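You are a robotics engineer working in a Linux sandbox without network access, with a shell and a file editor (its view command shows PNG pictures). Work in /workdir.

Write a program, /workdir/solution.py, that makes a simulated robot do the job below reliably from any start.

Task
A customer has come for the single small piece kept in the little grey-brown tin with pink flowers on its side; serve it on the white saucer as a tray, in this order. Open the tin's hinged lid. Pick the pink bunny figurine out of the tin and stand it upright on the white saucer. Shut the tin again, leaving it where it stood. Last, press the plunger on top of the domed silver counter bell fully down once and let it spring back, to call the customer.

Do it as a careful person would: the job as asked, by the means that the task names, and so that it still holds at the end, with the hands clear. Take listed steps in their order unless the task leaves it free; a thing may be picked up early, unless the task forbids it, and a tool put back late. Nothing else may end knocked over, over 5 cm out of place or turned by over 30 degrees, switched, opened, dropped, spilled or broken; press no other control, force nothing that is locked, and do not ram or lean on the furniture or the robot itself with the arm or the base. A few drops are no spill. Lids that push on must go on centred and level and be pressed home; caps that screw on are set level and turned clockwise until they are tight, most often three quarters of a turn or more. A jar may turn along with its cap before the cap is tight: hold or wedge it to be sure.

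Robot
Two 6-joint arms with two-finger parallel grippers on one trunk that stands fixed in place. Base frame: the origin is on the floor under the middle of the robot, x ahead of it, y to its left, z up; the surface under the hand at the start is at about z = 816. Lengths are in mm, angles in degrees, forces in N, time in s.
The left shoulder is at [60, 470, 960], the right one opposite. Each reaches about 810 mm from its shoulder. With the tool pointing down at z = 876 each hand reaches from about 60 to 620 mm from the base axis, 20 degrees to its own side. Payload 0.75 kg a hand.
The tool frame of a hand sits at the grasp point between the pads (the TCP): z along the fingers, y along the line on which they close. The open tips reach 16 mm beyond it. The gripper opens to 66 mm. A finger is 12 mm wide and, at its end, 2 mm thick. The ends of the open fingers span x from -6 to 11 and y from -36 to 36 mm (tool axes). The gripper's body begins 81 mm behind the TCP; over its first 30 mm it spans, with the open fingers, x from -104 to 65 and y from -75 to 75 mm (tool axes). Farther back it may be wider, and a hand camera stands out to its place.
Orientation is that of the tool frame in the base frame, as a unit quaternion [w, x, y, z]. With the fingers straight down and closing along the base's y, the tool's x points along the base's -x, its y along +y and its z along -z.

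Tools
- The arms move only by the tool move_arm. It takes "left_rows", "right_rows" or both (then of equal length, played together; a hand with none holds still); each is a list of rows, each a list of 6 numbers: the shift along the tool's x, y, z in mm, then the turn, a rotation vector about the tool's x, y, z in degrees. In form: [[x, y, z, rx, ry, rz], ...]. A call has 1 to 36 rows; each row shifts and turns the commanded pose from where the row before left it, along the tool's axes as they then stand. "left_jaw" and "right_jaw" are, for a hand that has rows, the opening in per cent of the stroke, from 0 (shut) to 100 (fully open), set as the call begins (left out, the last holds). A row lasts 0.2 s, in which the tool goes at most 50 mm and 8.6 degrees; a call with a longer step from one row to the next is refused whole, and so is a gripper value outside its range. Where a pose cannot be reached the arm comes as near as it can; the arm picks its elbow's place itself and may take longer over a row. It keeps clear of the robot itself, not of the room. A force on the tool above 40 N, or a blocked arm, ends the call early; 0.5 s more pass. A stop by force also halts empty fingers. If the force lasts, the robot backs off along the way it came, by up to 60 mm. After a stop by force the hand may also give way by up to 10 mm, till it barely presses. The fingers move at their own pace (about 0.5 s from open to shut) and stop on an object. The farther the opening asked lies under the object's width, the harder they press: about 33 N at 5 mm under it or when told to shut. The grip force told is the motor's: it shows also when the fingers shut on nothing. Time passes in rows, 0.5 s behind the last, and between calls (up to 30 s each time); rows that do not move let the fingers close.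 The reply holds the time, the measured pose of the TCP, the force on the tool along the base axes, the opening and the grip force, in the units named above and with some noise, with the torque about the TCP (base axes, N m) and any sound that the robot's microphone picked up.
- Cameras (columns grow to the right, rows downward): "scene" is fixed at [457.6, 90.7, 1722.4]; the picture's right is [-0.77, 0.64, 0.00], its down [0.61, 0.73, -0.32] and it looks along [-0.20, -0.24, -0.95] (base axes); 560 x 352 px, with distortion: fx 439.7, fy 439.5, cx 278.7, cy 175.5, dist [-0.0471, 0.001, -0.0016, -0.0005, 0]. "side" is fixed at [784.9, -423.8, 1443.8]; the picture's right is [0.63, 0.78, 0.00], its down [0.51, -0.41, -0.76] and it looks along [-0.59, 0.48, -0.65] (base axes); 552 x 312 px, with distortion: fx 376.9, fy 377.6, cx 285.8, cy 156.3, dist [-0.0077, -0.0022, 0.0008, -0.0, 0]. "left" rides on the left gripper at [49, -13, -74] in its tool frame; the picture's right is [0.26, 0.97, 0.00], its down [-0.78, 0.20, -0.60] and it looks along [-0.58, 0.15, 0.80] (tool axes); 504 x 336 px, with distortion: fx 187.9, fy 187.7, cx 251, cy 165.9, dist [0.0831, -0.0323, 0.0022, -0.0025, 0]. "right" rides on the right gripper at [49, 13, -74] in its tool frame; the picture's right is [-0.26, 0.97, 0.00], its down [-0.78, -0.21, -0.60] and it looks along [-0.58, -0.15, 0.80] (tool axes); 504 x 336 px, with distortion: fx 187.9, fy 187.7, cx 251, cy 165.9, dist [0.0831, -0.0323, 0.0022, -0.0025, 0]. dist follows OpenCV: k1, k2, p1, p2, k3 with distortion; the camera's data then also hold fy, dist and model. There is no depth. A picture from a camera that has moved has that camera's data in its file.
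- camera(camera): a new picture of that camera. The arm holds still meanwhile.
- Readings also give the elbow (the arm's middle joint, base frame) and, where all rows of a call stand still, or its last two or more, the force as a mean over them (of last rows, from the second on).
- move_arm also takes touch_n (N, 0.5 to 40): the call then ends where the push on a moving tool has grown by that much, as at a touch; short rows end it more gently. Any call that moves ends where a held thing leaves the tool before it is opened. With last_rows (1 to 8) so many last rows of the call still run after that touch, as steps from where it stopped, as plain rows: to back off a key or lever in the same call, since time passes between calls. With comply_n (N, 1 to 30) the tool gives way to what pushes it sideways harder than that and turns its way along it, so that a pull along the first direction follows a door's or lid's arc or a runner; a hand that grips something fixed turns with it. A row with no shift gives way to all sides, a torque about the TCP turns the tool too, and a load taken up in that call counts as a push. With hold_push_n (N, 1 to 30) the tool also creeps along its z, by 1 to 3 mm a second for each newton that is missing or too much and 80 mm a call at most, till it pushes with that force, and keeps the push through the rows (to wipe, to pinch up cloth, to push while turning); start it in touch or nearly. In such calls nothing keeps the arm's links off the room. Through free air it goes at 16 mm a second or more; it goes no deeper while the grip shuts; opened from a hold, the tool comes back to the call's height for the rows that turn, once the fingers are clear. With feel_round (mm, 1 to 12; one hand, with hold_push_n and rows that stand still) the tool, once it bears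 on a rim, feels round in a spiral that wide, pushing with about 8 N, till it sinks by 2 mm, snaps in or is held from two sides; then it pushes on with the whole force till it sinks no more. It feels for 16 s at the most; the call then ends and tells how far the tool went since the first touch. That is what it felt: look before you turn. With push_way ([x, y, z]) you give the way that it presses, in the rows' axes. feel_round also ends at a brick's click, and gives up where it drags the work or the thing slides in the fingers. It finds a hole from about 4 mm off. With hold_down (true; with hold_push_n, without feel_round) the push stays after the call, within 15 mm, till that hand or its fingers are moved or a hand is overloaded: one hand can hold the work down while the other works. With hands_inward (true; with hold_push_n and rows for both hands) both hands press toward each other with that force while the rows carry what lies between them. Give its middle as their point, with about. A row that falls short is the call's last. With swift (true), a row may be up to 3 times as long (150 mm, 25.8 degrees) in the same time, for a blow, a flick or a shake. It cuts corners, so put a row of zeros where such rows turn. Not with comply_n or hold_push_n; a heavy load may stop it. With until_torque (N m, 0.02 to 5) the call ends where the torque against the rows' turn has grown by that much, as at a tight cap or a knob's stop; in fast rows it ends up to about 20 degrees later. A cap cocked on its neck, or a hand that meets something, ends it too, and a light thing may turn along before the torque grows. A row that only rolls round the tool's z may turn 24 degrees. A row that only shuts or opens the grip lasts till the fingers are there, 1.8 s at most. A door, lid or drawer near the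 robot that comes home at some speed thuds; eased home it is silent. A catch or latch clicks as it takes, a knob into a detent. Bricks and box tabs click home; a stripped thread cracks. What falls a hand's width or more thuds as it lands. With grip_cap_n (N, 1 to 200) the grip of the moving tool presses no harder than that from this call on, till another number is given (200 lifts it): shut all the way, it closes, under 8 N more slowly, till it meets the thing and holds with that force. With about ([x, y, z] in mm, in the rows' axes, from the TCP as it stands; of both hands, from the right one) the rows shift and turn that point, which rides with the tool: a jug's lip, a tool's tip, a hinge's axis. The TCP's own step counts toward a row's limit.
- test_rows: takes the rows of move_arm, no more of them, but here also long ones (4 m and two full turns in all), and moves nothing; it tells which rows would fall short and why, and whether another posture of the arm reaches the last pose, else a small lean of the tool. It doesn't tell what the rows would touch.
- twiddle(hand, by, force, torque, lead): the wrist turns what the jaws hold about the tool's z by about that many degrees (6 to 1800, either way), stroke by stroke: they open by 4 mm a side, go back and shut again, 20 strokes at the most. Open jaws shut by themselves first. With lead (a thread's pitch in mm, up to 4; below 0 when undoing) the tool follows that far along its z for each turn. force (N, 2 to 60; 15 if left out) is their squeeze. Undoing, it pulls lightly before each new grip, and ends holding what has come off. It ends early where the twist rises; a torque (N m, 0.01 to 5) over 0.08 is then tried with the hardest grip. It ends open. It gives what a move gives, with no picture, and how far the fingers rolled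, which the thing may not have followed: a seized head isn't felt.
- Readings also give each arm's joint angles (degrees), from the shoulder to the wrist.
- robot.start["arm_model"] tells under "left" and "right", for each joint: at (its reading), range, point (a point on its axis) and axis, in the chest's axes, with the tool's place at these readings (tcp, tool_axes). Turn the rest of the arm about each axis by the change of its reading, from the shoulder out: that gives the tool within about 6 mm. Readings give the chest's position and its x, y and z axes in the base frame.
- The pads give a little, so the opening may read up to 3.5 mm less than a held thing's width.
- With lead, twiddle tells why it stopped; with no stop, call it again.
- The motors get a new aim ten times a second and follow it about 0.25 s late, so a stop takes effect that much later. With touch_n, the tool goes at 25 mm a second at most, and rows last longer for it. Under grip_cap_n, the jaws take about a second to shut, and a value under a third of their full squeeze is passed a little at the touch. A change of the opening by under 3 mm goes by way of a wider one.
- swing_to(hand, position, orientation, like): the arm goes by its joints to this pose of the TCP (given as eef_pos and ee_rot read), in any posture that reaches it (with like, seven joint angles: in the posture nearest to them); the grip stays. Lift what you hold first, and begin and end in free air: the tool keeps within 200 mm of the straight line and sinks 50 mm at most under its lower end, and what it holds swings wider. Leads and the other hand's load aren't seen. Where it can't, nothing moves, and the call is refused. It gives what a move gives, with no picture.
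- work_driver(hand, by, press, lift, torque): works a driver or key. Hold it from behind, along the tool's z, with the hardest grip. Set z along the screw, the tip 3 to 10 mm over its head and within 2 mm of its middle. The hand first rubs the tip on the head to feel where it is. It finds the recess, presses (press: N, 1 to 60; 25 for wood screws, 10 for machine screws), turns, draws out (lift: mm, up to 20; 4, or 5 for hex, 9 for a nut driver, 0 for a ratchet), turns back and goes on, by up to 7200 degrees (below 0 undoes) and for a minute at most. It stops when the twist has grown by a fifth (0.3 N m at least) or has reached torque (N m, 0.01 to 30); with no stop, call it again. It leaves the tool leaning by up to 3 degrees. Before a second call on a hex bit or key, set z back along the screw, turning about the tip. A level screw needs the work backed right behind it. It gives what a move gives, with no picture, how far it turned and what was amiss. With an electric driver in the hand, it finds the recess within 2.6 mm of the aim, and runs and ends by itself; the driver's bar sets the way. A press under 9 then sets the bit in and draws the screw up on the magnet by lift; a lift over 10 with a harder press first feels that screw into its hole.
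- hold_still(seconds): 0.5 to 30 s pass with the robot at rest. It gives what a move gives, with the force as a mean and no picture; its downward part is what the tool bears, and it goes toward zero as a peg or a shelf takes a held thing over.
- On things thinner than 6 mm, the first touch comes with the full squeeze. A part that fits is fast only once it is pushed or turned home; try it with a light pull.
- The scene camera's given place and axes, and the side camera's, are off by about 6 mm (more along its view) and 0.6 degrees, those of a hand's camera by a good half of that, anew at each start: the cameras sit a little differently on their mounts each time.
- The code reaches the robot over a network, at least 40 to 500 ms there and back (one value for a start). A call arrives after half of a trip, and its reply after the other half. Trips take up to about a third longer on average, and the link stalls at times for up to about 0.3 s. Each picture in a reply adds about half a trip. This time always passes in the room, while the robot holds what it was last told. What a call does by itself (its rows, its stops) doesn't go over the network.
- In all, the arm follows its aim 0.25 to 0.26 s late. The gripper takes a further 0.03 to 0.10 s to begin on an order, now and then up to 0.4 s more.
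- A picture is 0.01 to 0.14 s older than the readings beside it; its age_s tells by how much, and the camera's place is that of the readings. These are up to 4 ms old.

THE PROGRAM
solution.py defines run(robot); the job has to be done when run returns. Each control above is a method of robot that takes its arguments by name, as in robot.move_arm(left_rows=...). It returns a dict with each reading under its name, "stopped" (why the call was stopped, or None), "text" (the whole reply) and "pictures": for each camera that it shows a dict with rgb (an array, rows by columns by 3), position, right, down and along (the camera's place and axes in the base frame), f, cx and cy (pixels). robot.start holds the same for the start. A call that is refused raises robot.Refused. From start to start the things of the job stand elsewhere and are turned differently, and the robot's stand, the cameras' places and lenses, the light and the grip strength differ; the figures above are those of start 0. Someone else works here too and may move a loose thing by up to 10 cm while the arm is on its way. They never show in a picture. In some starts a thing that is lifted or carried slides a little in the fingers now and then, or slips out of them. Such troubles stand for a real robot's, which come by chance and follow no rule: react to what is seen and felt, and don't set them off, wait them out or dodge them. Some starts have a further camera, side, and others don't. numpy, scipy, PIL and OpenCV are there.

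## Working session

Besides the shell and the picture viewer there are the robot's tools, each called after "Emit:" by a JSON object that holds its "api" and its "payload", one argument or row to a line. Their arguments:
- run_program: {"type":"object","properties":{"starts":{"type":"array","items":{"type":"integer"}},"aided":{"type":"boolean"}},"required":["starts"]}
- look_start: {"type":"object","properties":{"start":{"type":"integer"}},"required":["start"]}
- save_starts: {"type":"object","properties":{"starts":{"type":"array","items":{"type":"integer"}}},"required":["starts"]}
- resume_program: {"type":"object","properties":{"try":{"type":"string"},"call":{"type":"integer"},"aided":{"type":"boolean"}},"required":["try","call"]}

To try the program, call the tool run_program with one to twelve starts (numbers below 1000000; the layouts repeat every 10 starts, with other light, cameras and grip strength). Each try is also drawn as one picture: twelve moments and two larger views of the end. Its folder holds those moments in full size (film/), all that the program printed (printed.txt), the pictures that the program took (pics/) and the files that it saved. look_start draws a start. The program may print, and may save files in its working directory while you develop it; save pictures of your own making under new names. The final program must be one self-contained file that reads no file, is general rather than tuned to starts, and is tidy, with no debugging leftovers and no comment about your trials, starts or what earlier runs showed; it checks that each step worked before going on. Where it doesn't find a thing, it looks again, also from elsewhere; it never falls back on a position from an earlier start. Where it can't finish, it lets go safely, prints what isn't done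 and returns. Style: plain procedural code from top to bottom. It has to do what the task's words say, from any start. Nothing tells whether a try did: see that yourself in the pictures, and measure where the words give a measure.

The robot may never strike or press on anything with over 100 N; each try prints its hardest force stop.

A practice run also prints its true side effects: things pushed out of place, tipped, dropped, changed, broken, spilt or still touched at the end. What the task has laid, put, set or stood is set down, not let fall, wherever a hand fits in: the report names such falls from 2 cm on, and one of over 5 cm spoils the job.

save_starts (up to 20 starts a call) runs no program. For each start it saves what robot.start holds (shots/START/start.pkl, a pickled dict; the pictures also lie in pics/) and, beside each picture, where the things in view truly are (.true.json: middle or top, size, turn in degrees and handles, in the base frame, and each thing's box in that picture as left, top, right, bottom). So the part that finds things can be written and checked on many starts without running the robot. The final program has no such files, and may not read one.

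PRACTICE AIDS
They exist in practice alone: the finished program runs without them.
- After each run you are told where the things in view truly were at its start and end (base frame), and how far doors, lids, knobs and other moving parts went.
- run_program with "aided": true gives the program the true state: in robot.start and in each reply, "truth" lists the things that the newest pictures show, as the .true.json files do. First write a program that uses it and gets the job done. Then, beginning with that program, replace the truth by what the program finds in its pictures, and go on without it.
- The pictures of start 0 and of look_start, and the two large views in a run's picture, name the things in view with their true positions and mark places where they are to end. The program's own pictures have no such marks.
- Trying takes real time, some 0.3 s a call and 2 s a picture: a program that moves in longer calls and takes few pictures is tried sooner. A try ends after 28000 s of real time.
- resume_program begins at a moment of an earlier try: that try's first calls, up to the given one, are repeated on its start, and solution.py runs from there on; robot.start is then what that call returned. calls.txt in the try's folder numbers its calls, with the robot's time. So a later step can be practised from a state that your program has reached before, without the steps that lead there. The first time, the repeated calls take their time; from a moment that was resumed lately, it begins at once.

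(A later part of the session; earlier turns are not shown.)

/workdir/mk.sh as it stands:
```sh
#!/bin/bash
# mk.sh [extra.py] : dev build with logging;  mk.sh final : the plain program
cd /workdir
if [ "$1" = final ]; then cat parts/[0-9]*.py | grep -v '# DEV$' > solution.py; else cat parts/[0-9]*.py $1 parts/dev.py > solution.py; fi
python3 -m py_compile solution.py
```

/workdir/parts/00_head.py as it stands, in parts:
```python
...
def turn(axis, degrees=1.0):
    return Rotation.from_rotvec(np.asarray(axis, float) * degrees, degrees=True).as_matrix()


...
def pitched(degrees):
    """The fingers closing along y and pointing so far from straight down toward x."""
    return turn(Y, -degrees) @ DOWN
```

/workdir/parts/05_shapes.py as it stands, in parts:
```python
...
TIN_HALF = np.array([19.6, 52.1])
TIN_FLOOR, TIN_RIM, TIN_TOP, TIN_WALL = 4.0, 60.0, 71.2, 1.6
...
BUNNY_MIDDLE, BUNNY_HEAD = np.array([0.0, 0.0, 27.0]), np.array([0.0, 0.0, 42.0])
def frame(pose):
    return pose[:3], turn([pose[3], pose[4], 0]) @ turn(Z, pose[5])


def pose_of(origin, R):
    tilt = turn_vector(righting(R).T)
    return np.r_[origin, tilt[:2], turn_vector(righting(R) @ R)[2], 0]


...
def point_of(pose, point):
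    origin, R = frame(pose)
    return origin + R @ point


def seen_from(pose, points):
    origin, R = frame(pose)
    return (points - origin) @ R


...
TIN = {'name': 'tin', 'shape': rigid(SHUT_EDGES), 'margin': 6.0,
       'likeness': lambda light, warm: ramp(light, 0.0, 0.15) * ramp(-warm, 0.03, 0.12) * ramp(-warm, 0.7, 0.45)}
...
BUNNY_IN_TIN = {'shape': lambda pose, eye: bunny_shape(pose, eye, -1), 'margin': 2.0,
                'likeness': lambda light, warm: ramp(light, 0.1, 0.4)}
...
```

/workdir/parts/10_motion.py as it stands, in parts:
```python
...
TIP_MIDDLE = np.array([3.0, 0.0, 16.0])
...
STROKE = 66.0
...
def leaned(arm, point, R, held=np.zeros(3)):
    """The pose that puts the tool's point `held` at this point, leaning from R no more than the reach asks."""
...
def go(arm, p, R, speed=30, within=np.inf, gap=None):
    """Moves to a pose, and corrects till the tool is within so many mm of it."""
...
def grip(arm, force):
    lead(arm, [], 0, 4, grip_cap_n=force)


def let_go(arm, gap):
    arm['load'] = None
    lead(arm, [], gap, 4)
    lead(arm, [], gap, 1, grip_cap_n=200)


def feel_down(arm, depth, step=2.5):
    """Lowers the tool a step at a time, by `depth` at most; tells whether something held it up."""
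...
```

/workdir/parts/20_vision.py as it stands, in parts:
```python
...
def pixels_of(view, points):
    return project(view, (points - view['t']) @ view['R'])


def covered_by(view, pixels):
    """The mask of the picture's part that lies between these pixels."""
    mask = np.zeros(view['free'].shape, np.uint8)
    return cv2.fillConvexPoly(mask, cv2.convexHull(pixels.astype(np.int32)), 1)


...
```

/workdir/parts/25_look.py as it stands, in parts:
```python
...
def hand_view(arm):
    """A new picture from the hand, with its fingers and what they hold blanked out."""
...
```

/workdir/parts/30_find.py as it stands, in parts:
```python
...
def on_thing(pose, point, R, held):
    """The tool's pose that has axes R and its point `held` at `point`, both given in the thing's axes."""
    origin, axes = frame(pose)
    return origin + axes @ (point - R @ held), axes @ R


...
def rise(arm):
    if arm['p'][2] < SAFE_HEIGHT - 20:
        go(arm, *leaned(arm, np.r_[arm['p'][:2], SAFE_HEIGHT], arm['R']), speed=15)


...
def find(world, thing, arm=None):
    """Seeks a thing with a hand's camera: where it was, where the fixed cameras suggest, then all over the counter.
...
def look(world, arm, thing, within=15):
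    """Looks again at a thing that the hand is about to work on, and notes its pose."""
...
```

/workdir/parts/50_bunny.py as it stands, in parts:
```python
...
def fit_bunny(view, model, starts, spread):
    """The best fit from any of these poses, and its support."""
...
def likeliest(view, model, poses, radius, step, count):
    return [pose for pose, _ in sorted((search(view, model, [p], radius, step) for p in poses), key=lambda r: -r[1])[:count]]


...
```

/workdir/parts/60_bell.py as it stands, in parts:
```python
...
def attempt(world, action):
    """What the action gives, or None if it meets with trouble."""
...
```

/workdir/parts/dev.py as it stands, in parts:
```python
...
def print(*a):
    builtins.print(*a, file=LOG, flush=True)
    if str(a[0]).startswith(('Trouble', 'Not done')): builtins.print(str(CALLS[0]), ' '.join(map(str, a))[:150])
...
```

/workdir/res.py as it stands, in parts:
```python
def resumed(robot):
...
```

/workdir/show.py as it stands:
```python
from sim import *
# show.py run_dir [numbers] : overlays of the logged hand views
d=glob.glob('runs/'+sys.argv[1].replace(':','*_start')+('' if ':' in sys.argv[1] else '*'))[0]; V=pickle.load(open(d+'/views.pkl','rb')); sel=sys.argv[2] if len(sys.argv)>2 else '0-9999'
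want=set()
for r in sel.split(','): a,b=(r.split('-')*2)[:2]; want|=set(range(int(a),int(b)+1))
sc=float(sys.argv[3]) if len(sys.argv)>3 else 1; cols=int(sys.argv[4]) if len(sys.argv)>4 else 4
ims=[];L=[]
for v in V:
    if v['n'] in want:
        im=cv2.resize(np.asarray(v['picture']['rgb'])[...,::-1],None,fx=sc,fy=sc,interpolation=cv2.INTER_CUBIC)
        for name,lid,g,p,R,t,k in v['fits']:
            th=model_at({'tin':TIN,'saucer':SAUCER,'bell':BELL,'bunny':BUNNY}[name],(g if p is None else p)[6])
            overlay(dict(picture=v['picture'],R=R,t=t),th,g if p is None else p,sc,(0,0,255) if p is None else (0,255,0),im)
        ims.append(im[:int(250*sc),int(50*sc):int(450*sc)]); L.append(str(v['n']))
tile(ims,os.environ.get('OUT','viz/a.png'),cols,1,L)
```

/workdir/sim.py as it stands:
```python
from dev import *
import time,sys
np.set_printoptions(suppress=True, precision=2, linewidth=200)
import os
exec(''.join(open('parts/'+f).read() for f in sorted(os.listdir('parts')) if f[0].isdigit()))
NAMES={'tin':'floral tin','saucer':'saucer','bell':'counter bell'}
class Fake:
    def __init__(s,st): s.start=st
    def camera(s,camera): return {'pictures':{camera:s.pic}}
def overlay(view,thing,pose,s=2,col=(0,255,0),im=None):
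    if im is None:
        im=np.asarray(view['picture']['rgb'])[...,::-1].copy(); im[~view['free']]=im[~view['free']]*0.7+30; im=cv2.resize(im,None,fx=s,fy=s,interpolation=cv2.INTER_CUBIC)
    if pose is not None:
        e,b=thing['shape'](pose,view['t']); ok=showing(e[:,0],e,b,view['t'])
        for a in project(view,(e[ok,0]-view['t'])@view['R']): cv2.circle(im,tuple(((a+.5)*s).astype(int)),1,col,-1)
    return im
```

View /workdir/viz/a.png

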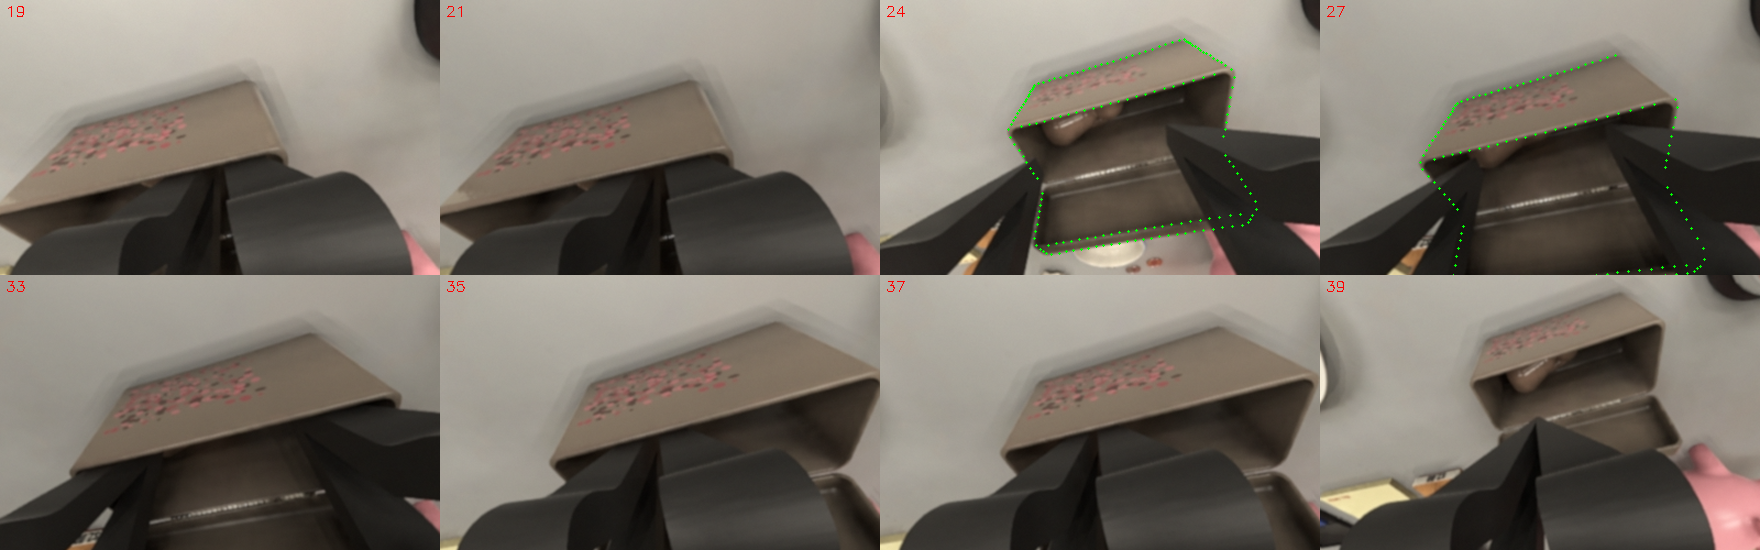

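```bash
cd /workdir && cat > ex5.py <<'EOF'

def run(robot):
    world = resumed(robot)
    arm = world['arms'][1]
    find(world, TIN, arm)
    def above(aside, height, pitch=5, x=-1, roll=0):
        return on_thing(world['tin'], np.array([x, aside, height]), turn(X, -roll * arm['side']) @ pitched(pitch), TIP_MIDDLE)
    def tip(): return seen_from(world['tin'], arm['p'] + arm['R'] @ TIP_MIDDLE)
    aside, gap = -1.5, 40
    go(arm, *above(aside, 88, 15, 4), gap=gap)
    look(world, arm, TIN)
    go(arm, *above(aside, 45), 6, within=2)
    attempt(world, lambda w: look(world, arm, TIN) is None)
    go(arm, *above(aside, 29), 4, within=1.5)
    print('felt', feel_down(arm, 12), tip())
    hand_view(arm)
    grip(arm, 6)
    print('gripped', tip())
    hand_view(arm)
    go(arm, *above(aside, 35), 3)
    hand_view(arm)
    go(arm, *above(aside, 60), 4)
    hand_view(arm)
    go(arm, *above(aside, 95, 12, 0), 6)
    hand_view(arm)
EOF
./mk.sh "res.py ex5.py"
```

```text
(no output)
```

Emit:
{"api": "resume_program", "payload": {
  "try": "017_start102",
  "call": 60,
  "aided": true
}}

```text
start 102: the program ran to its end; ended at 191 s after 25 calls; force stops 0; side effects: pink bunny tipped; pink bunny was dropped, not set down; pink bunny figurine was let fall 8 cm into its place; picture: runs/024_start102/film.png
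truly, at the start (base frame, mm): floral tin lid middle [420.0, -50.0, 884.0], turned to -0.0 degrees (shut 0.0, open 100.0); saucer middle [337.0, -232.0, 826.0], turned 149.0 degrees; bell plunger middle [380.0, 120.0, 873.0], slid to -0.0 (shut 0.0, open 6.0); counter bell middle [380.0, 120.0, 839.0], turned -90.0 degrees; floral tin middle [419.0, -50.0, 846.0], turned -90.0 degrees; piggy bank middle [618.0, 104.0, 874.0], turned -70.0 degrees; tag drawer middle [397.0, 42.0, 706.0], slid to 0.0 (shut 0.0, open 340.0); dip dish middle [580.0, -70.0, 831.0], turned -90.0 degrees; rubber price stamp middle [540.0, -190.0, 855.0], turned -90.0 degrees; pad of price tickets middle [555.0, -300.0, 821.0], turned -90.0 degrees; coin middle [685.0, -20.0, 817.0], turned -90.0 degrees; coin middle [672.0, -85.0, 817.0], turned 50.0 degrees; coin middle [700.0, -55.0, 817.0], turned -20.0 degrees
truly, at the end (base frame, mm): floral tin lid middle [448.0, -42.0, 895.0], turned to 92.9 degrees (shut 0.0, open 100.0); pink bunny figurine middle [420.0, -35.0, 832.0], turned 179.0 degrees; saucer middle [337.0, -232.0, 826.0], turned 149.0 degrees; bell plunger middle [380.0, 120.0, 873.0], slid to -0.0 (shut 0.0, open 6.0); floral tin middle [419.0, -42.0, 846.0], turned -89.0 degrees; counter bell middle [380.0, 120.0, 839.0], turned -90.0 degrees; dip dish middle [580.0, -70.0, 831.0], turned -90.0 degrees; rubber price stamp middle [540.0, -190.0, 855.0], turned -90.0 degrees; tag drawer middle [397.0, 42.0, 706.0], slid to 0.0 (shut 0.0, open 340.0); piggy bank middle [618.0, 104.0, 874.0], turned -70.0 degrees; coin middle [672.0, -85.0, 817.0], turned 50.0 degrees; coin middle [685.0, -20.0, 817.0], turned -90.0 degrees; coin middle [700.0, -55.0, 817.0], turned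 -20.0 degrees; pad of price tickets middle [555.0, -300.0, 821.0], turned -90.0 degrees; ball of wrapping paper middle [680.0, -184.0, 830.0]; ink pad middle [544.0, -445.0, 823.0], turned -90.0 degrees
truly, parts that move: floral tin lid turns from 0 (shut) to 100 (open) degrees: -0 at the start, -0 to 92.9 on the way, 92.9 at the end; bell plunger slides from 0 (shut) to 6 (open) mm: -0 at the start, -0 to -0 on the way, -0 at the end; tag drawer slides from 0 (shut) to 340 (open) mm: 0 at the start, 0 to 0 on the way, 0 at the end
```

```bash
cd /workdir && cat runs/024_start102/log.txt | grep -v 'miss\|seen' | sed 's/saucer 337.*//' | cut -c1-200 | sed -n '/^5 /,$p'; python3 show.py 024:102 12-100 1.1 5
```

```text
5 PIC right lid 90.2 tin 422,-39,846/-89.0/0 bunny 419,-28,832/-166.0/83 
6 r t158 8 [417.5 -36.9 935. ] F [-14. -18.  -4.] gap 39.7 0.1  
7 PIC right lid 90.2 tin 422,-39,846/-89.0/0 bunny 419,-28,832/-166.0/83 
8 r t163 18 [416.6 -35.4 884.4] F [-17. -19.  -2.] gap 39.7 0.0  
9 PIC right lid 90.2 tin 422,-39,846/-89.0/0 bunny 419,-28,832/-166.0/83 
10 r t166 8 [417.8 -35.9 870.6] F [4. 5. 5.] gap 39.7 0.1  
11 r t168 3 [418.2 -36.1 869.5] F [18. 22. -1.] gap 39.7 0.1  
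12 r t169 3 [416.6 -36.2 869.8] F [19. 22. -1.] gap 39.7 0.1  
13 r t170 3 [416.6 -35.8 869.4] F [4. 3. 6.] gap 39.6 0.0  
14 r t172 3 [417.1 -35.  867.8] F [11. 15. 12.] gap 39.7 0.3  
15 r t173 3 [415.6 -34.8 867.9] F [-3. -2.  7.] gap 40.0 0.5  
16 r t174 3 [416.1 -35.5 867.7] F [ 5.  8. 11.] gap 39.8 0.2  
felt True [-1.4 -1.2 26.9]
17 PIC right lid 90.6 tin 420,-40,846/-89.0/0 bunny 419,-30,832/-176.0/92 
18 r t181 4 [416.3 -37.  864.3] F [4. 4. 9.] gap 33.9 4.6  
gripped [-1.4 -2.8 23.5]
19 PIC right lid 92.9 tin 419,-42,846/-89.0/0 bunny 420,-35,832/178.0/99 
20 r t183 7 [416.2 -38.6 870.9] F [ 2.  2. -6.] gap 13.9 0.2  
21 PIC right lid 92.9 tin 419,-42,846/-89.0/0 bunny 420,-35,832/179.0/99 
22 r t187 13 [416.2 -36.4 897. ] F [12. 12. -4.] gap 0.0 6.5  
23 PIC right lid 92.9 tin 419,-42,846/-89.0/0 bunny 420,-35,832/179.0/99 
24 r t190 13 [414.4 -36.9 934.9] F [16. 18. -1.] gap 0.0 6.7  
25 PIC right lid 92.9 tin 419,-42,846/-89.0/0 bunny 420,-35,832/179.0/99 
```

View /workdir/viz/a.png

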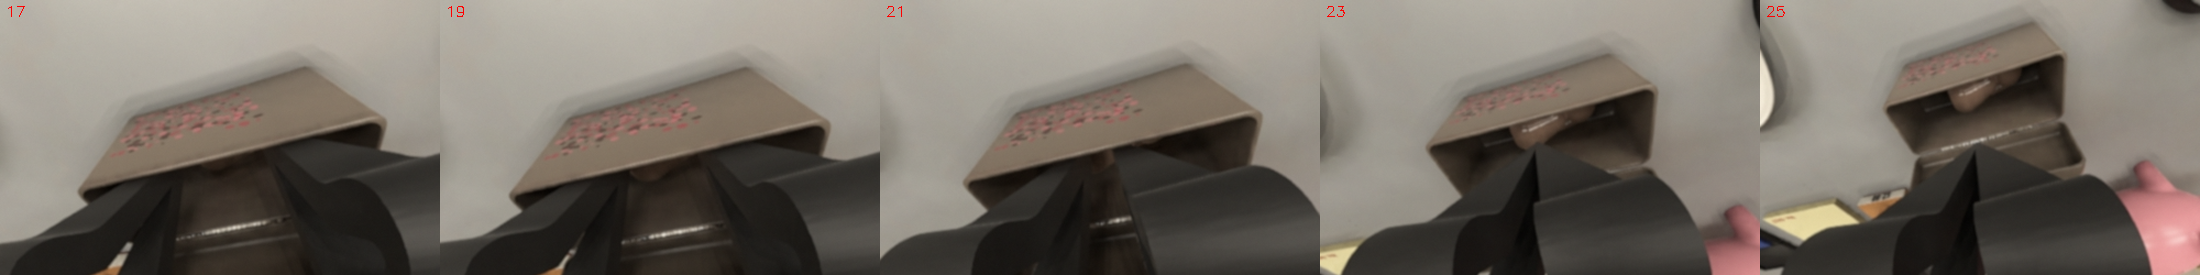

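```bash
cd /workdir && cat > ex6.py <<'EOF'

def run(robot):
    world = resumed(robot)
    arm = world['arms'][1]
    find(world, TIN, arm)
    def above(aside, height, pitch=7, x=1.0, roll=0):
        return on_thing(world['tin'], np.array([x, aside, height]), turn(X, -roll * arm['side']) @ pitched(pitch), TIP_MIDDLE)
    def tip(): return seen_from(world['tin'], arm['p'] + arm['R'] @ TIP_MIDDLE)
    go(arm, *above(42, 88, 12, 4, 20), gap=2)
    look(world, arm, TIN)
    go(arm, *above(42, 55, roll=20), 6, within=2)
    attempt(world, lambda w: look(world, arm, TIN) is None)
    go(arm, *above(43, 21, roll=20), 4, within=2)
    print(tip())
    hand_view(arm)
    go(arm, *above(31, 21, roll=20), 2)
    print(tip())
    hand_view(arm)
    go(arm, *above(31, 70, roll=20), 8)
    hand_view(arm)
    print('=== head to foot')
    aside, gap = 0, 63
    go(arm, *above(aside, 70), 10, within=2, gap=gap)
    look(world, arm, TIN)
    go(arm, *above(aside, 45), 5, within=2)
    attempt(world, lambda w: look(world, arm, TIN) is None)
    go(arm, *above(aside, 18), 4, within=2)
    print(tip())
    hand_view(arm)
    grip(arm, 12)
    print('gripped', tip())
    hand_view(arm)
    go(arm, *above(aside, 50), 4)
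    hand_view(arm)
    go(arm, *above(aside, 95, 12, 0), 6)
    hand_view(arm)
EOF
./mk.sh "res.py ex6.py"
```

```text
(no output)
```

Emit:
{"api": "resume_program", "payload": {
  "try": "017_start102",
  "call": 60,
  "aided": true
}}

```text
start 102: the program ran to its end; ended at 215 s after 37 calls; force stops 0; side effects: pink bunny tipped; pink bunny was dropped, not set down; pink bunny figurine was let fall 8 cm into its place; picture: runs/025_start102/film.png
truly, at the start (base frame, mm): floral tin lid middle [420.0, -50.0, 884.0], turned to -0.0 degrees (shut 0.0, open 100.0); saucer middle [337.0, -232.0, 826.0], turned 149.0 degrees; bell plunger middle [380.0, 120.0, 873.0], slid to -0.0 (shut 0.0, open 6.0); counter bell middle [380.0, 120.0, 839.0], turned -90.0 degrees; floral tin middle [419.0, -50.0, 846.0], turned -90.0 degrees; piggy bank middle [618.0, 104.0, 874.0], turned -70.0 degrees; tag drawer middle [397.0, 42.0, 706.0], slid to 0.0 (shut 0.0, open 340.0); dip dish middle [580.0, -70.0, 831.0], turned -90.0 degrees; rubber price stamp middle [540.0, -190.0, 855.0], turned -90.0 degrees; pad of price tickets middle [555.0, -300.0, 821.0], turned -90.0 degrees; coin middle [685.0, -20.0, 817.0], turned -90.0 degrees; coin middle [672.0, -85.0, 817.0], turned 50.0 degrees; coin middle [700.0, -55.0, 817.0], turned -20.0 degrees
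truly, at the end (base frame, mm): floral tin lid middle [433.0, -29.0, 894.0], turned to 100.0 degrees (shut 0.0, open 100.0); pink bunny figurine middle [401.0, -48.0, 832.0], turned -155.0 degrees; saucer middle [337.0, -232.0, 826.0], turned 149.0 degrees; bell plunger middle [380.0, 120.0, 873.0], slid to -0.0 (shut 0.0, open 6.0); floral tin middle [403.0, -32.0, 846.0], turned -84.0 degrees; counter bell middle [380.0, 120.0, 839.0], turned -90.0 degrees; dip dish middle [580.0, -70.0, 831.0], turned -90.0 degrees; rubber price stamp middle [540.0, -190.0, 855.0], turned -90.0 degrees; tag drawer middle [397.0, 42.0, 706.0], slid to 0.0 (shut 0.0, open 340.0); piggy bank middle [618.0, 104.0, 874.0], turned -70.0 degrees; coin middle [672.0, -85.0, 817.0], turned 50.0 degrees; coin middle [685.0, -20.0, 817.0], turned -90.0 degrees; coin middle [700.0, -55.0, 817.0], turned -20.0 degrees; pad of price tickets middle [555.0, -300.0, 821.0], turned -90.0 degrees; ball of wrapping paper middle [680.0, -184.0, 830.0]; ink pad middle [544.0, -445.0, 823.0], turned -90.0 degrees
truly, parts that move: floral tin lid turns from 0 (shut) to 100 (open) degrees: -0 at the start, -0 to 100 on the way, 100 at the end; bell plunger slides from 0 (shut) to 6 (open) mm: -0 at the start, -0 to -0 on the way, -0 at the end; tag drawer slides from 0 (shut) to 340 (open) mm: 0 at the start, 0 to 0 on the way, 0 at the end
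```

```bash
cd /workdir && cat runs/025_start102/log.txt | grep -v 'miss\|seen' | sed 's/saucer 337.*//' | cut -c1-200 | sed -n '/^5 /,$p'; python3 show.py 025:102 10-100 1.1 5
```

```text
5 PIC right lid 90.2 tin 422,-39,846/-89.0/0 bunny 419,-28,832/-166.0/83 
6 r t159 11 [417.7  -0.1 935.9] F [-14. -16.  -1.] gap 2.3 0.1  
7 PIC right lid 90.2 tin 422,-39,846/-89.0/0 bunny 419,-28,832/-166.0/83 
8 r t163 12 [420.2  -0.4 896.3] F [-4. -3.  3.] gap 2.3 0.0  
9 PIC right lid 90.2 tin 422,-39,846/-89.0/0 bunny 419,-28,832/-166.0/83 
10 r t168 15 [422.3  -0.3 865.4] F [8. 8. 9.] gap 2.0 0.0  
11 r t169 3 [422.6  -0.6 865. ] F [14. 16. 11.] gap 1.5 0.0  
12 r t170 3 [421.9  -1.2 864.9] F [4. 4. 8.] gap 1.5 0.1  
13 r t172 3 [420.6  -2.1 864.3] F [-3. -7.  9.] gap 1.5 0.0  
14 r t173 3 [420.5  -1.8 864.3] F [ 3.  1. 14.] gap 2.0 0.0  
[ 1.4 42.  23.1]
15 PIC right lid 95.9 tin 418,-40,846/-90.0/0 bunny 415,-29,832/-166.0/83 
16 r t176 11 [416.2  -8.3 865. ] F [12. 17.  5.] gap 1.6 0.1  
[-3.1 36.1 24. ]
17 PIC right lid 95.9 tin 414,-46,846/-90.0/0 bunny 411,-35,832/-166.0/83 
18 r t179 11 [417.9 -18.8 889.6] F [ -2.  -0. -11.] gap 2.5 0.3  
19 PIC right lid 96.0 tin 416,-58,873/-90.0/2 bunny 412,-47,859/-168.0/84 
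=== head to foot
20 r t184 19 [420.2 -37.2 912.1] F [-13. -18.  -3.] gap 62.6 0.0  
21 r t185 3 [419.3 -36.9 911.6] F [-3. -5.  2.] gap 62.6 0.0  
22 r t187 3 [418.8 -37.3 909.1] F [5. 5. 5.] gap 62.6 0.1  
23 PIC right lid 99.5 tin 409,-41,846/-85.0/0 bunny 410,-63,832/-176.0/98 
24 r t191 11 [404.4 -37.3 883.2] F [17. 22. -1.] gap 62.6 0.0  
25 PIC right lid 99.5 tin 409,-41,846/-85.0/0 bunny 410,-63,832/-176.0/98 
26 r t194 11 [406.1 -36.2 866.4] F [10. 11. 15.] gap 63.7 1.4  
27 r t196 4 [405.9 -35.7 863.8] F [ 8. 10. 17.] gap 63.2 0.2  
28 r t197 4 [405.4 -36.4 863.6] F [ -7. -11.  12.] gap 62.8 0.2  
29 r t199 3 [405.6 -36.3 863.3] F [ 8.  9. 19.] gap 62.7 0.1  
30 r t200 3 [405.6 -36.1 863.1] F [11. 13. 25.] gap 63.1 0.8  
[ 2.5  0.8 21.8]
31 PIC right lid 100.0 tin 408,-40,846/-84.0/0 bunny 408,-59,832/-154.0/81 
32 r t207 4 [406.5 -37.8 863.6] F [ 4.  2. 22.] gap 36.0 10.5  
gripped [ 3.2 -0.9 22.3]
33 PIC right lid 100.0 tin 407,-32,846/-84.0/0 bunny 407,-47,832/-157.0/83 
34 r t210 13 [398.  -38.5 873.6] F [-6. -8. -7.] gap 0.0 0.1  
35 PIC right lid 100.0 tin 403,-32,846/-85.0/0 bunny 402,-48,832/-155.0/87 
36 r t215 18 [400.8 -38.2 928.8] F [ 3.  2. -7.] gap 0.0 0.0  
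37 PIC right lid 100.0 tin 403,-32,846/-84.0/0 bunny 401,-48,832/-155.0/87 
```

View /workdir/viz/a.png

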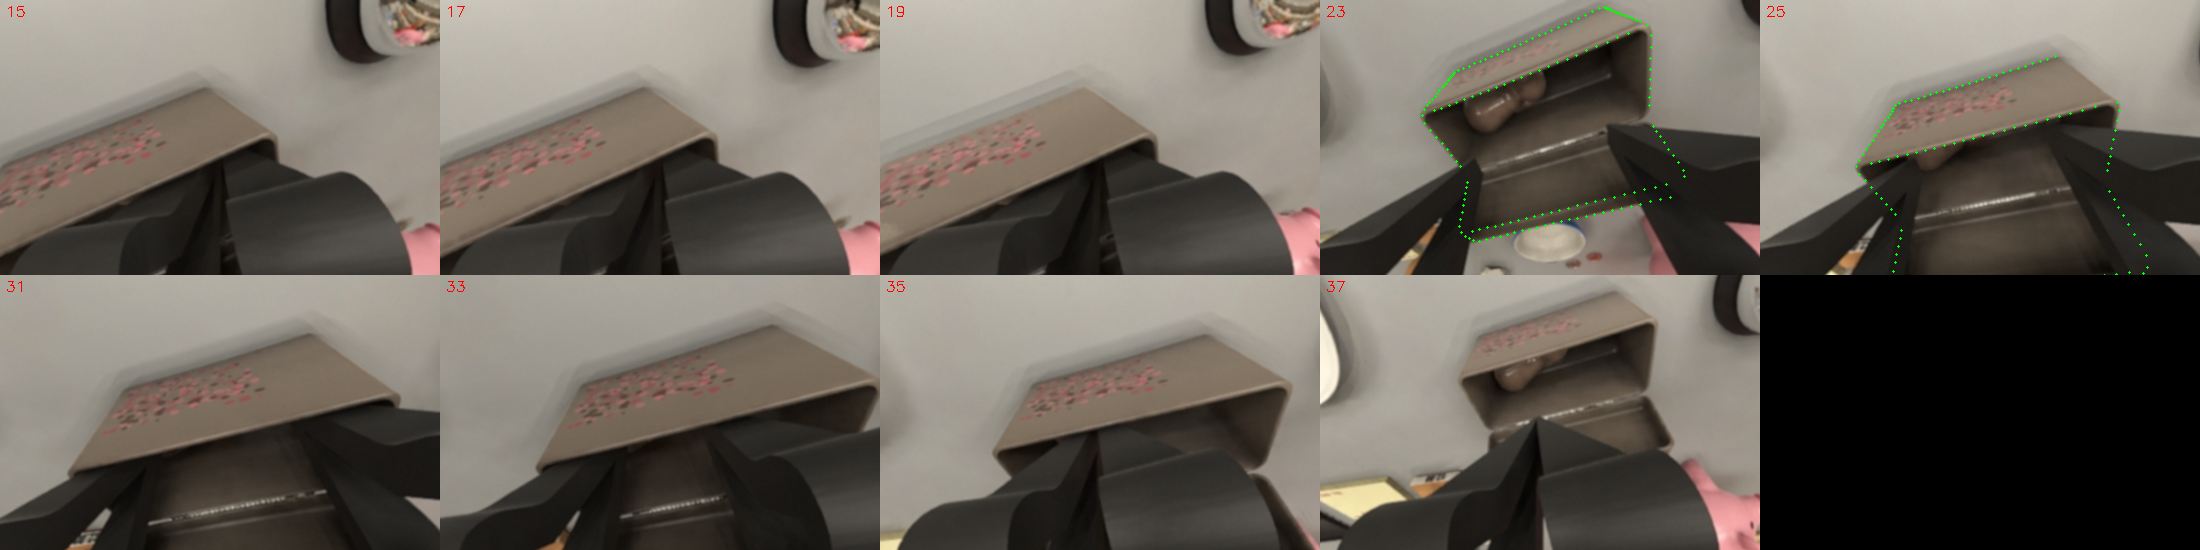

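```bash
cd /workdir && cat > ex7.py <<'EOF'

def run(robot):
    world = resumed(robot)
    arm = world['arms'][1]
    find(world, TIN, arm)
    def above(aside, height, pitch=7, x=1.0, roll=0):
        return on_thing(world['tin'], np.array([x, aside, height]), turn(X, -roll * arm['side']) @ pitched(pitch), TIP_MIDDLE)
    def tip(): return seen_from(world['tin'], arm['p'] + arm['R'] @ TIP_MIDDLE)
    aside, gap = -1.5, 40
    go(arm, *above(aside, 88, 15, 4), gap=gap)
    look(world, arm, TIN)
    go(arm, *above(aside, 45), 6, within=2)
    attempt(world, lambda w: look(world, arm, TIN) is None)
    go(arm, *above(aside, 29), 4, within=1.5)
    print('felt', feel_down(arm, 12), tip())
    grip(arm, 6)
    print('gripped', tip())
    hand_view(arm)
    go(arm, *above(aside, tip()[2] + 1.5), 2)
    hand_view(arm)
    go(arm, *above(-10, tip()[2]), 2)
    print('moved', tip())
    hand_view(arm)
    let_go(arm, 38)
    go(arm, *above(-10, 70), 8)
    hand_view(arm)
    print('=== head to foot')
    aside, gap = 0, 63
    go(arm, *above(aside, 70), 10, within=2, gap=gap)
    look(world, arm, TIN)
    go(arm, *above(aside, 45), 5, within=2)
    attempt(world, lambda w: look(world, arm, TIN) is None)
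    go(arm, *above(aside, 18), 4, within=2)
    print(tip())
    hand_view(arm)
    grip(arm, 12)
    print('gripped', tip())
    hand_view(arm)
    go(arm, *above(aside, 50), 4)
    hand_view(arm)
    go(arm, *above(aside, 95, 12, 0), 6)
    hand_view(arm)
EOF
./mk.sh "res.py ex7.py"
```

```text
(no output)
```

Emit:
{"api": "resume_program", "payload": {
  "try": "017_start102",
  "call": 60,
  "aided": true
}}

```text
start 102: the program ran to its end; ended at 217 s after 40 calls; force stops 0; side effects: pink bunny tipped; pink bunny was dropped, not set down; pink bunny figurine was let fall 8 cm into its place; picture: runs/026_start102/film.png
truly, at the start (base frame, mm): floral tin lid middle [420.0, -50.0, 884.0], turned to -0.0 degrees (shut 0.0, open 100.0); saucer middle [337.0, -232.0, 826.0], turned 149.0 degrees; bell plunger middle [380.0, 120.0, 873.0], slid to -0.0 (shut 0.0, open 6.0); counter bell middle [380.0, 120.0, 839.0], turned -90.0 degrees; floral tin middle [419.0, -50.0, 846.0], turned -90.0 degrees; piggy bank middle [618.0, 104.0, 874.0], turned -70.0 degrees; tag drawer middle [397.0, 42.0, 706.0], slid to 0.0 (shut 0.0, open 340.0); dip dish middle [580.0, -70.0, 831.0], turned -90.0 degrees; rubber price stamp middle [540.0, -190.0, 855.0], turned -90.0 degrees; pad of price tickets middle [555.0, -300.0, 821.0], turned -90.0 degrees; coin middle [685.0, -20.0, 817.0], turned -90.0 degrees; coin middle [672.0, -85.0, 817.0], turned 50.0 degrees; coin middle [700.0, -55.0, 817.0], turned -20.0 degrees
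truly, at the end (base frame, mm): floral tin lid middle [447.0, -63.0, 895.0], turned to 96.5 degrees (shut 0.0, open 100.0); pink bunny figurine middle [417.0, -47.0, 832.0], turned 177.0 degrees; saucer middle [337.0, -232.0, 826.0], turned 149.0 degrees; bell plunger middle [380.0, 120.0, 873.0], slid to -0.0 (shut 0.0, open 6.0); floral tin middle [417.0, -65.0, 846.0], turned -87.0 degrees; counter bell middle [380.0, 120.0, 839.0], turned -90.0 degrees; dip dish middle [580.0, -70.0, 831.0], turned -90.0 degrees; rubber price stamp middle [540.0, -190.0, 855.0], turned -90.0 degrees; tag drawer middle [397.0, 42.0, 706.0], slid to 0.0 (shut 0.0, open 340.0); piggy bank middle [618.0, 104.0, 874.0], turned -70.0 degrees; coin middle [672.0, -85.0, 817.0], turned 50.0 degrees; coin middle [685.0, -20.0, 817.0], turned -90.0 degrees; coin middle [700.0, -55.0, 817.0], turned -20.0 degrees; pad of price tickets middle [555.0, -300.0, 821.0], turned -90.0 degrees; ball of wrapping paper middle [680.0, -184.0, 830.0]; ink pad middle [544.0, -445.0, 823.0], turned -90.0 degrees
truly, parts that move: floral tin lid turns from 0 (shut) to 100 (open) degrees: -0 at the start, -0 to 96.5 on the way, 96.5 at the end; bell plunger slides from 0 (shut) to 6 (open) mm: -0 at the start, -0 to -0 on the way, -0 at the end; tag drawer slides from 0 (shut) to 340 (open) mm: 0 at the start, 0 to 0 on the way, 0 at the end
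```

```bash
cd /workdir && cat runs/026_start102/log.txt | grep -v 'miss\|seen' | sed 's/saucer 337.*//' | cut -c1-200 | sed -n '/^9 /,$p'
```

```text
9 PIC right lid 90.2 tin 422,-39,846/-89.0/0 bunny 419,-28,832/-166.0/83 
10 r t166 8 [419.4 -36.3 870.2] F [4. 4. 6.] gap 39.7 0.1  
11 r t168 3 [417.8 -37.4 869.4] F [-14. -19.  -0.] gap 39.6 0.1  
12 r t169 3 [417.6 -35.  870.1] F [-13. -19.   1.] gap 39.6 0.1  
13 r t170 3 [417.7 -33.  868.4] F [ 8. 10.  8.] gap 39.7 0.0  
14 r t171 3 [417.6 -33.3 868. ] F [14. 16. 10.] gap 40.1 1.2  
felt True [ 1.   1.2 27.2]
15 r t176 4 [416.1 -34.9 866.6] F [2. 4. 9.] gap 0.0 1.7  
gripped [-0.6 -0.5 25.9]
16 PIC right lid 90.8 tin 419,-43,846/-89.0/0 bunny 418,-36,832/-174.0/95 
17 r t178 4 [415.9 -35.8 866.9] F [-10. -12.   3.] gap 0.0 0.0  
18 PIC right lid 90.9 tin 419,-44,846/-89.0/0 bunny 418,-36,832/-174.0/95 
19 r t180 9 [418.4 -43.9 865.8] F [17. 21. -0.] gap 0.0 0.4  
moved [ 1.3 -9.7 25.2]
20 PIC right lid 91.8 tin 419,-44,846/-89.0/0 bunny 419,-39,832/-165.0/83 
21 r t182 4 [419.  -44.7 866. ] F [16. 20. -1.] gap 37.9 0.0  
22 r t183 1 [419.  -44.8 866.1] F [16. 19. -1.] gap 37.9 0.1  
23 r t186 10 [417.6 -47.3 905.9] F [-0. -1. -8.] gap 37.9 0.0  
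24 PIC right lid 93.4 tin 419,-43,846/-89.0/0 bunny 420,-20,832/-168.0/83 
=== head to foot
25 r t188 4 [416.7 -34.3 911.4] F [-15. -21.  -4.] gap 63.3 0.1  
26 PIC right lid 93.4 tin 419,-43,846/-89.0/0 bunny 420,-20,832/-168.0/83 
27 r t191 10 [416.5 -39.2 886.3] F [3. 4. 6.] gap 63.3 0.1  
28 PIC right lid 93.4 tin 419,-43,846/-89.0/0 bunny 420,-20,832/-168.0/83 
29 r t195 13 [417.7 -37.  867.1] F [ 6.  7. 15.] gap 62.6 0.1  
30 r t197 5 [417.7 -35.8 866.1] F [12. 13. 19.] gap 63.2 0.1  
31 r t199 5 [412.3 -35.7 864.4] F [-7. -6. 15.] gap 63.2 0.8  
32 r t200 4 [413.4 -36.1 864.4] F [-11. -12.  18.] gap 63.6 1.8  
33 r t202 4 [415.1 -35.2 864.2] F [ 4.  9. 28.] gap 63.0 0.1  
[ 1.6  3.6 23.4]
34 PIC right lid 95.8 tin 419,-41,847/-88.0/3 bunny 420,-21,833/172.0/99 
35 r t208 4 [415.  -34.2 864.1] F [ 5. 11. 29.] gap 36.8 11.0  
gripped [ 1.6  4.7 23.2]
36 PIC right lid 96.2 tin 419,-53,847/-88.0/3 bunny 420,-33,833/172.0/99 
37 r t212 12 [412.9 -49.3 869.5] F [-11. -12.  -3.] gap 0.0 4.7  
38 PIC right lid 96.5 tin 417,-65,846/-87.0/0 bunny 417,-47,832/177.0/98 
39 r t216 19 [411.7 -40.8 918.7] F [ 8. 10. -3.] gap 0.0 5.3  
40 PIC right lid 96.5 tin 417,-65,846/-87.0/0 bunny 417,-47,832/177.0/98 
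```

```bash
cd /workdir && cat > ex8.py <<'EOF'

def bunny_down_in_tin(world, arm):
    rise(arm)
    go(arm, *leaned(arm, point_of(world['tin'], [0, 90 * arm['side'], 205]), turn(Z, world['tin'][5] - 90 * arm['side']) @ pitched(15), arm['camera_place']), gap=STROKE)
    tin, view = look(world, arm, TIN, 30), arm['view']
    a, b = TIN_HALF - TIN_WALL - 1
    mouth = np.array([point_of(tin, [x, y, TIN_RIM]) for x in (-a, a) for y in (-b, b)])
    view = dict(view, free=view['free'] & (covered_by(view, pixels_of(view, mouth)) > 0))
    fits = []
    for way in (90, -90):
        axes = [frame(tin)[1] @ turn(X, way) @ turn(Z, roll) for roll in range(0, 360, 30)]
        poses = [pose_of(point_of(tin, [0, y, TIN_FLOOR + 12]) - R @ BUNNY_MIDDLE, R) for R in axes for y in range(-21, 22, 7)]
        fits.append(fit_bunny(view, BUNNY_IN_TIN, likeliest(view, BUNNY_IN_TIN, poses, 4, 2, 4), (4, 4, 2.5, 8, 8, 25)))
    pose, support = max(fits, key=lambda fit: fit[1])
    print('   lying', seen_from(tin, point_of(pose, BUNNY_MIDDLE)), 'head', seen_from(tin, point_of(pose, BUNNY_HEAD)), [round(f[1], 2) for f in fits])
    return pose

def run(robot):
    world = resumed(robot)
    arm = world['arms'][1]
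    find(world, TIN, arm)
    def above(aside, height, pitch=7, x=1.0, roll=0):
        return on_thing(world['tin'], np.array([x, aside, height]), turn(X, -roll * arm['side']) @ pitched(pitch), TIP_MIDDLE)
    def tip(): return seen_from(world['tin'], arm['p'] + arm['R'] @ TIP_MIDDLE)
    def enter(aside, gap):
        go(arm, *above(aside, 135, 15, 4), gap=gap)
        go(arm, *above(aside, 80, 12, 4), 15)
        look(world, arm, TIN, 25)
        go(arm, *above(aside, 48), 6, within=2)
        look(world, arm, TIN, 6)
    for _ in range(4):
        bunny = bunny_down_in_tin(world, arm)
        d = seen_from(world['tin'], point_of(bunny, BUNNY_MIDDLE))[1]
        neck = seen_from(world['tin'], point_of(bunny, 35 * Z))[1]
        if abs(d) < 3.5: break
        enter(neck, 2)
        go(arm, *above(neck, 30), 4, within=1.5)
        print('felt', feel_down(arm, 9), tip())
        h = tip()[2] + 2
        go(arm, *above(neck, h), 2)
        hand_view(arm)
        go(arm, *above(neck - d - 4 * np.sign(d), h), 2)
        print('moved', tip())
        hand_view(arm)
        go(arm, *above(tip()[1], 75), 8)
    print('=== head to foot')
    aside = np.clip(d, -1.5, 1.5)
    enter(aside, 63)
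    go(arm, *above(aside, 28), 4, within=2)
    print('felt', feel_down(arm, 10), tip())
    hand_view(arm)
    grip(arm, 12)
    print('gripped', tip())
    hand_view(arm)
    go(arm, *above(aside, 50), 4)
    hand_view(arm)
    go(arm, *above(aside, 95, 12, 0), 6)
    hand_view(arm)
EOF
./mk.sh "res.py ex8.py"
```

```text
(no output)
```

Emit:
{"api": "resume_program", "payload": {
  "try": "017_start102",
  "call": 60,
  "aided": true
}}

```text
start 102: the program crashed; ended at 358 s after 101 calls; force stops 0; side effects: pink bunny tipped; pink bunny is still touched; pink bunny was dropped, not set down; pink bunny figurine was let fall 8 cm into its place; picture: runs/027_start102/film.png
truly, at the start (base frame, mm): floral tin lid middle [420.0, -50.0, 884.0], turned to -0.0 degrees (shut 0.0, open 100.0); saucer middle [337.0, -232.0, 826.0], turned 149.0 degrees; bell plunger middle [380.0, 120.0, 873.0], slid to -0.0 (shut 0.0, open 6.0); counter bell middle [380.0, 120.0, 839.0], turned -90.0 degrees; floral tin middle [419.0, -50.0, 846.0], turned -90.0 degrees; piggy bank middle [618.0, 104.0, 874.0], turned -70.0 degrees; tag drawer middle [397.0, 42.0, 706.0], slid to 0.0 (shut 0.0, open 340.0); dip dish middle [580.0, -70.0, 831.0], turned -90.0 degrees; rubber price stamp middle [540.0, -190.0, 855.0], turned -90.0 degrees; pad of price tickets middle [555.0, -300.0, 821.0], turned -90.0 degrees; coin middle [685.0, -20.0, 817.0], turned -90.0 degrees; coin middle [672.0, -85.0, 817.0], turned 50.0 degrees; coin middle [700.0, -55.0, 817.0], turned -20.0 degrees
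truly, at the end (base frame, mm): floral tin lid middle [434.0, -45.0, 895.0], turned to 96.5 degrees (shut 0.0, open 100.0); pink bunny figurine middle [401.0, -43.0, 832.0], turned -166.0 degrees; saucer middle [337.0, -232.0, 826.0], turned 149.0 degrees; bell plunger middle [380.0, 120.0, 873.0], slid to -0.0 (shut 0.0, open 6.0); floral tin middle [404.0, -48.0, 846.0], turned -85.0 degrees; counter bell middle [380.0, 120.0, 839.0], turned -90.0 degrees; dip dish middle [580.0, -70.0, 831.0], turned -90.0 degrees; tag drawer middle [397.0, 42.0, 706.0], slid to 0.0 (shut 0.0, open 340.0); rubber price stamp middle [540.0, -190.0, 855.0], turned -90.0 degrees; piggy bank middle [618.0, 104.0, 874.0], turned -70.0 degrees; coin middle [672.0, -85.0, 817.0], turned 50.0 degrees; coin middle [685.0, -20.0, 817.0], turned -90.0 degrees; pad of price tickets middle [555.0, -300.0, 821.0], turned -90.0 degrees; coin middle [700.0, -55.0, 817.0], turned -20.0 degrees; ball of wrapping paper middle [680.0, -184.0, 830.0]; ink pad middle [544.0, -445.0, 823.0], turned -90.0 degrees
truly, parts that move: floral tin lid turns from 0 (shut) to 100 (open) degrees: -0 at the start, -0 to 96.5 on the way, 96.5 at the end; bell plunger slides from 0 (shut) to 6 (open) mm: -0 at the start, -0 to -0 on the way, -0 at the end; tag drawer slides from 0 (shut) to 340 (open) mm: 0 at the start, 0 to 0 on the way, 0 at the end
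Traceback (most recent call last):
  File "solution.py", line 1461, in run
    try: _run(Logged(robot))
         ~~~~^^^^^^^^^^^^^^^
  File "solution.py", line 1413, in run
    go(arm, *above(aside, 50), 4)
    ~~^^^^^^^^^^^^^^^^^^^^^^^^^^^
  File "solution.py", line 379, in go
    heard = lead(arm, line(arm, p, R, speed), gap)
  File "solution.py", line 352, in lead
    raise Trouble(f"the {arm['name']} arm was stopped: {reply['stopped'] or 'out of reach'}")
<run_path>.Trouble: the right arm was stopped: stopped in row 6 (right hand): the held thing left the tool; the commanded pose is now the measured one
```

```bash
cd /workdir && cat runs/027_start102/log.txt | grep -v 'miss\|seen' | sed 's/saucer 337.*//' | cut -c1-200 | sed -n '/^7 /,$p' | awk '/PIC/{k=$0; sub(/^[0-9]+ /,"",k); if(k==l) next; l=k} !/^[0-9]+ r /||/gap (5|1|3|4)[0-9]/{print}'
```

```text
7 PIC right lid 90.2 tin 422,-39,846/-89.0/0 bunny 419,-28,832/-166.0/83 
   lying [-2.8  9.7 16.2] head [-2.7 -5.3 16.1] [0.87, 0.86]
felt True [ 2.6  1.9 25.7]
19 PIC right lid 90.4 tin 422,-39,846/-89.0/0 bunny 419,-28,832/-166.0/83 
moved [ -0.6 -13.2  24. ]
21 PIC right lid 90.7 tin 419,-41,846/-89.0/0 bunny 416,-30,832/-165.0/83 
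25 PIC right lid 90.8 tin 419,-41,846/-89.0/0 bunny 416,-30,832/-165.0/83 
   lying [-0.3 10.1 15.2] head [ 0.3 -4.9 14.5] [0.85, 0.82]
felt True [ 2.2  2.8 25.2]
39 PIC right lid 90.9 tin 417,-41,846/-88.0/0 bunny 414,-30,832/-164.0/83 
moved [ -1.2 -11.3  23.1]
41 PIC right lid 91.3 tin 415,-43,846/-88.0/0 bunny 412,-32,832/-164.0/83 
45 PIC right lid 91.3 tin 414,-43,846/-88.0/0 bunny 412,-32,832/-164.0/83 
   lying [-0.4  9.8 15.4] head [ 0.4 -5.2 14.9] [0.87, 0.86]
felt True [ 2.5  3.3 25.3]
57 PIC right lid 91.7 tin 412,-45,846/-88.0/0 bunny 410,-33,832/-163.0/83 
moved [  0.5 -14.4  21.4]
59 PIC right lid 91.8 tin 412,-45,846/-88.0/0 bunny 409,-33,832/-162.0/83 
63 PIC right lid 92.0 tin 412,-45,846/-88.0/0 bunny 409,-34,832/-162.0/83 
   lying [ 1.7 13.4 15.3] head [ 2.2 28.4 15.1] [0.82, 0.83]
felt True [ 4.3 23.2 23.4]
84 PIC right lid 93.5 tin 409,-48,846/-86.0/0 bunny 406,-41,832/-172.0/99 
moved [ 1.7  4.  24.4]
86 PIC right lid 94.5 tin 409,-49,846/-86.0/0 bunny 407,-55,832/-169.0/99 
=== head to foot
90 PIC right lid 94.5 tin 408,-49,846/-86.0/0 bunny 406,-55,832/-169.0/98 
felt False [ 1.9  0.9 18.4]
98 PIC right lid 95.6 tin 406,-49,846/-86.0/0 bunny 404,-54,832/-168.0/99 
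99 r t356 4 [404.4 -44.2 857. ] F [2. 3. 7.] gap 49.8 10.7  
gripped [ 1.5  0.4 16. ]
100 PIC right lid 96.4 tin 404,-49,846/-86.0/0 bunny 402,-48,832/-169.0/99 
101 r t358 15 [404.8 -44.9 863.5] F [3. 2. 4.] gap 33.5 3.9 stopped in row 6 (right hand): the held thing left the tool; the commanded pose is now the measured one 
```

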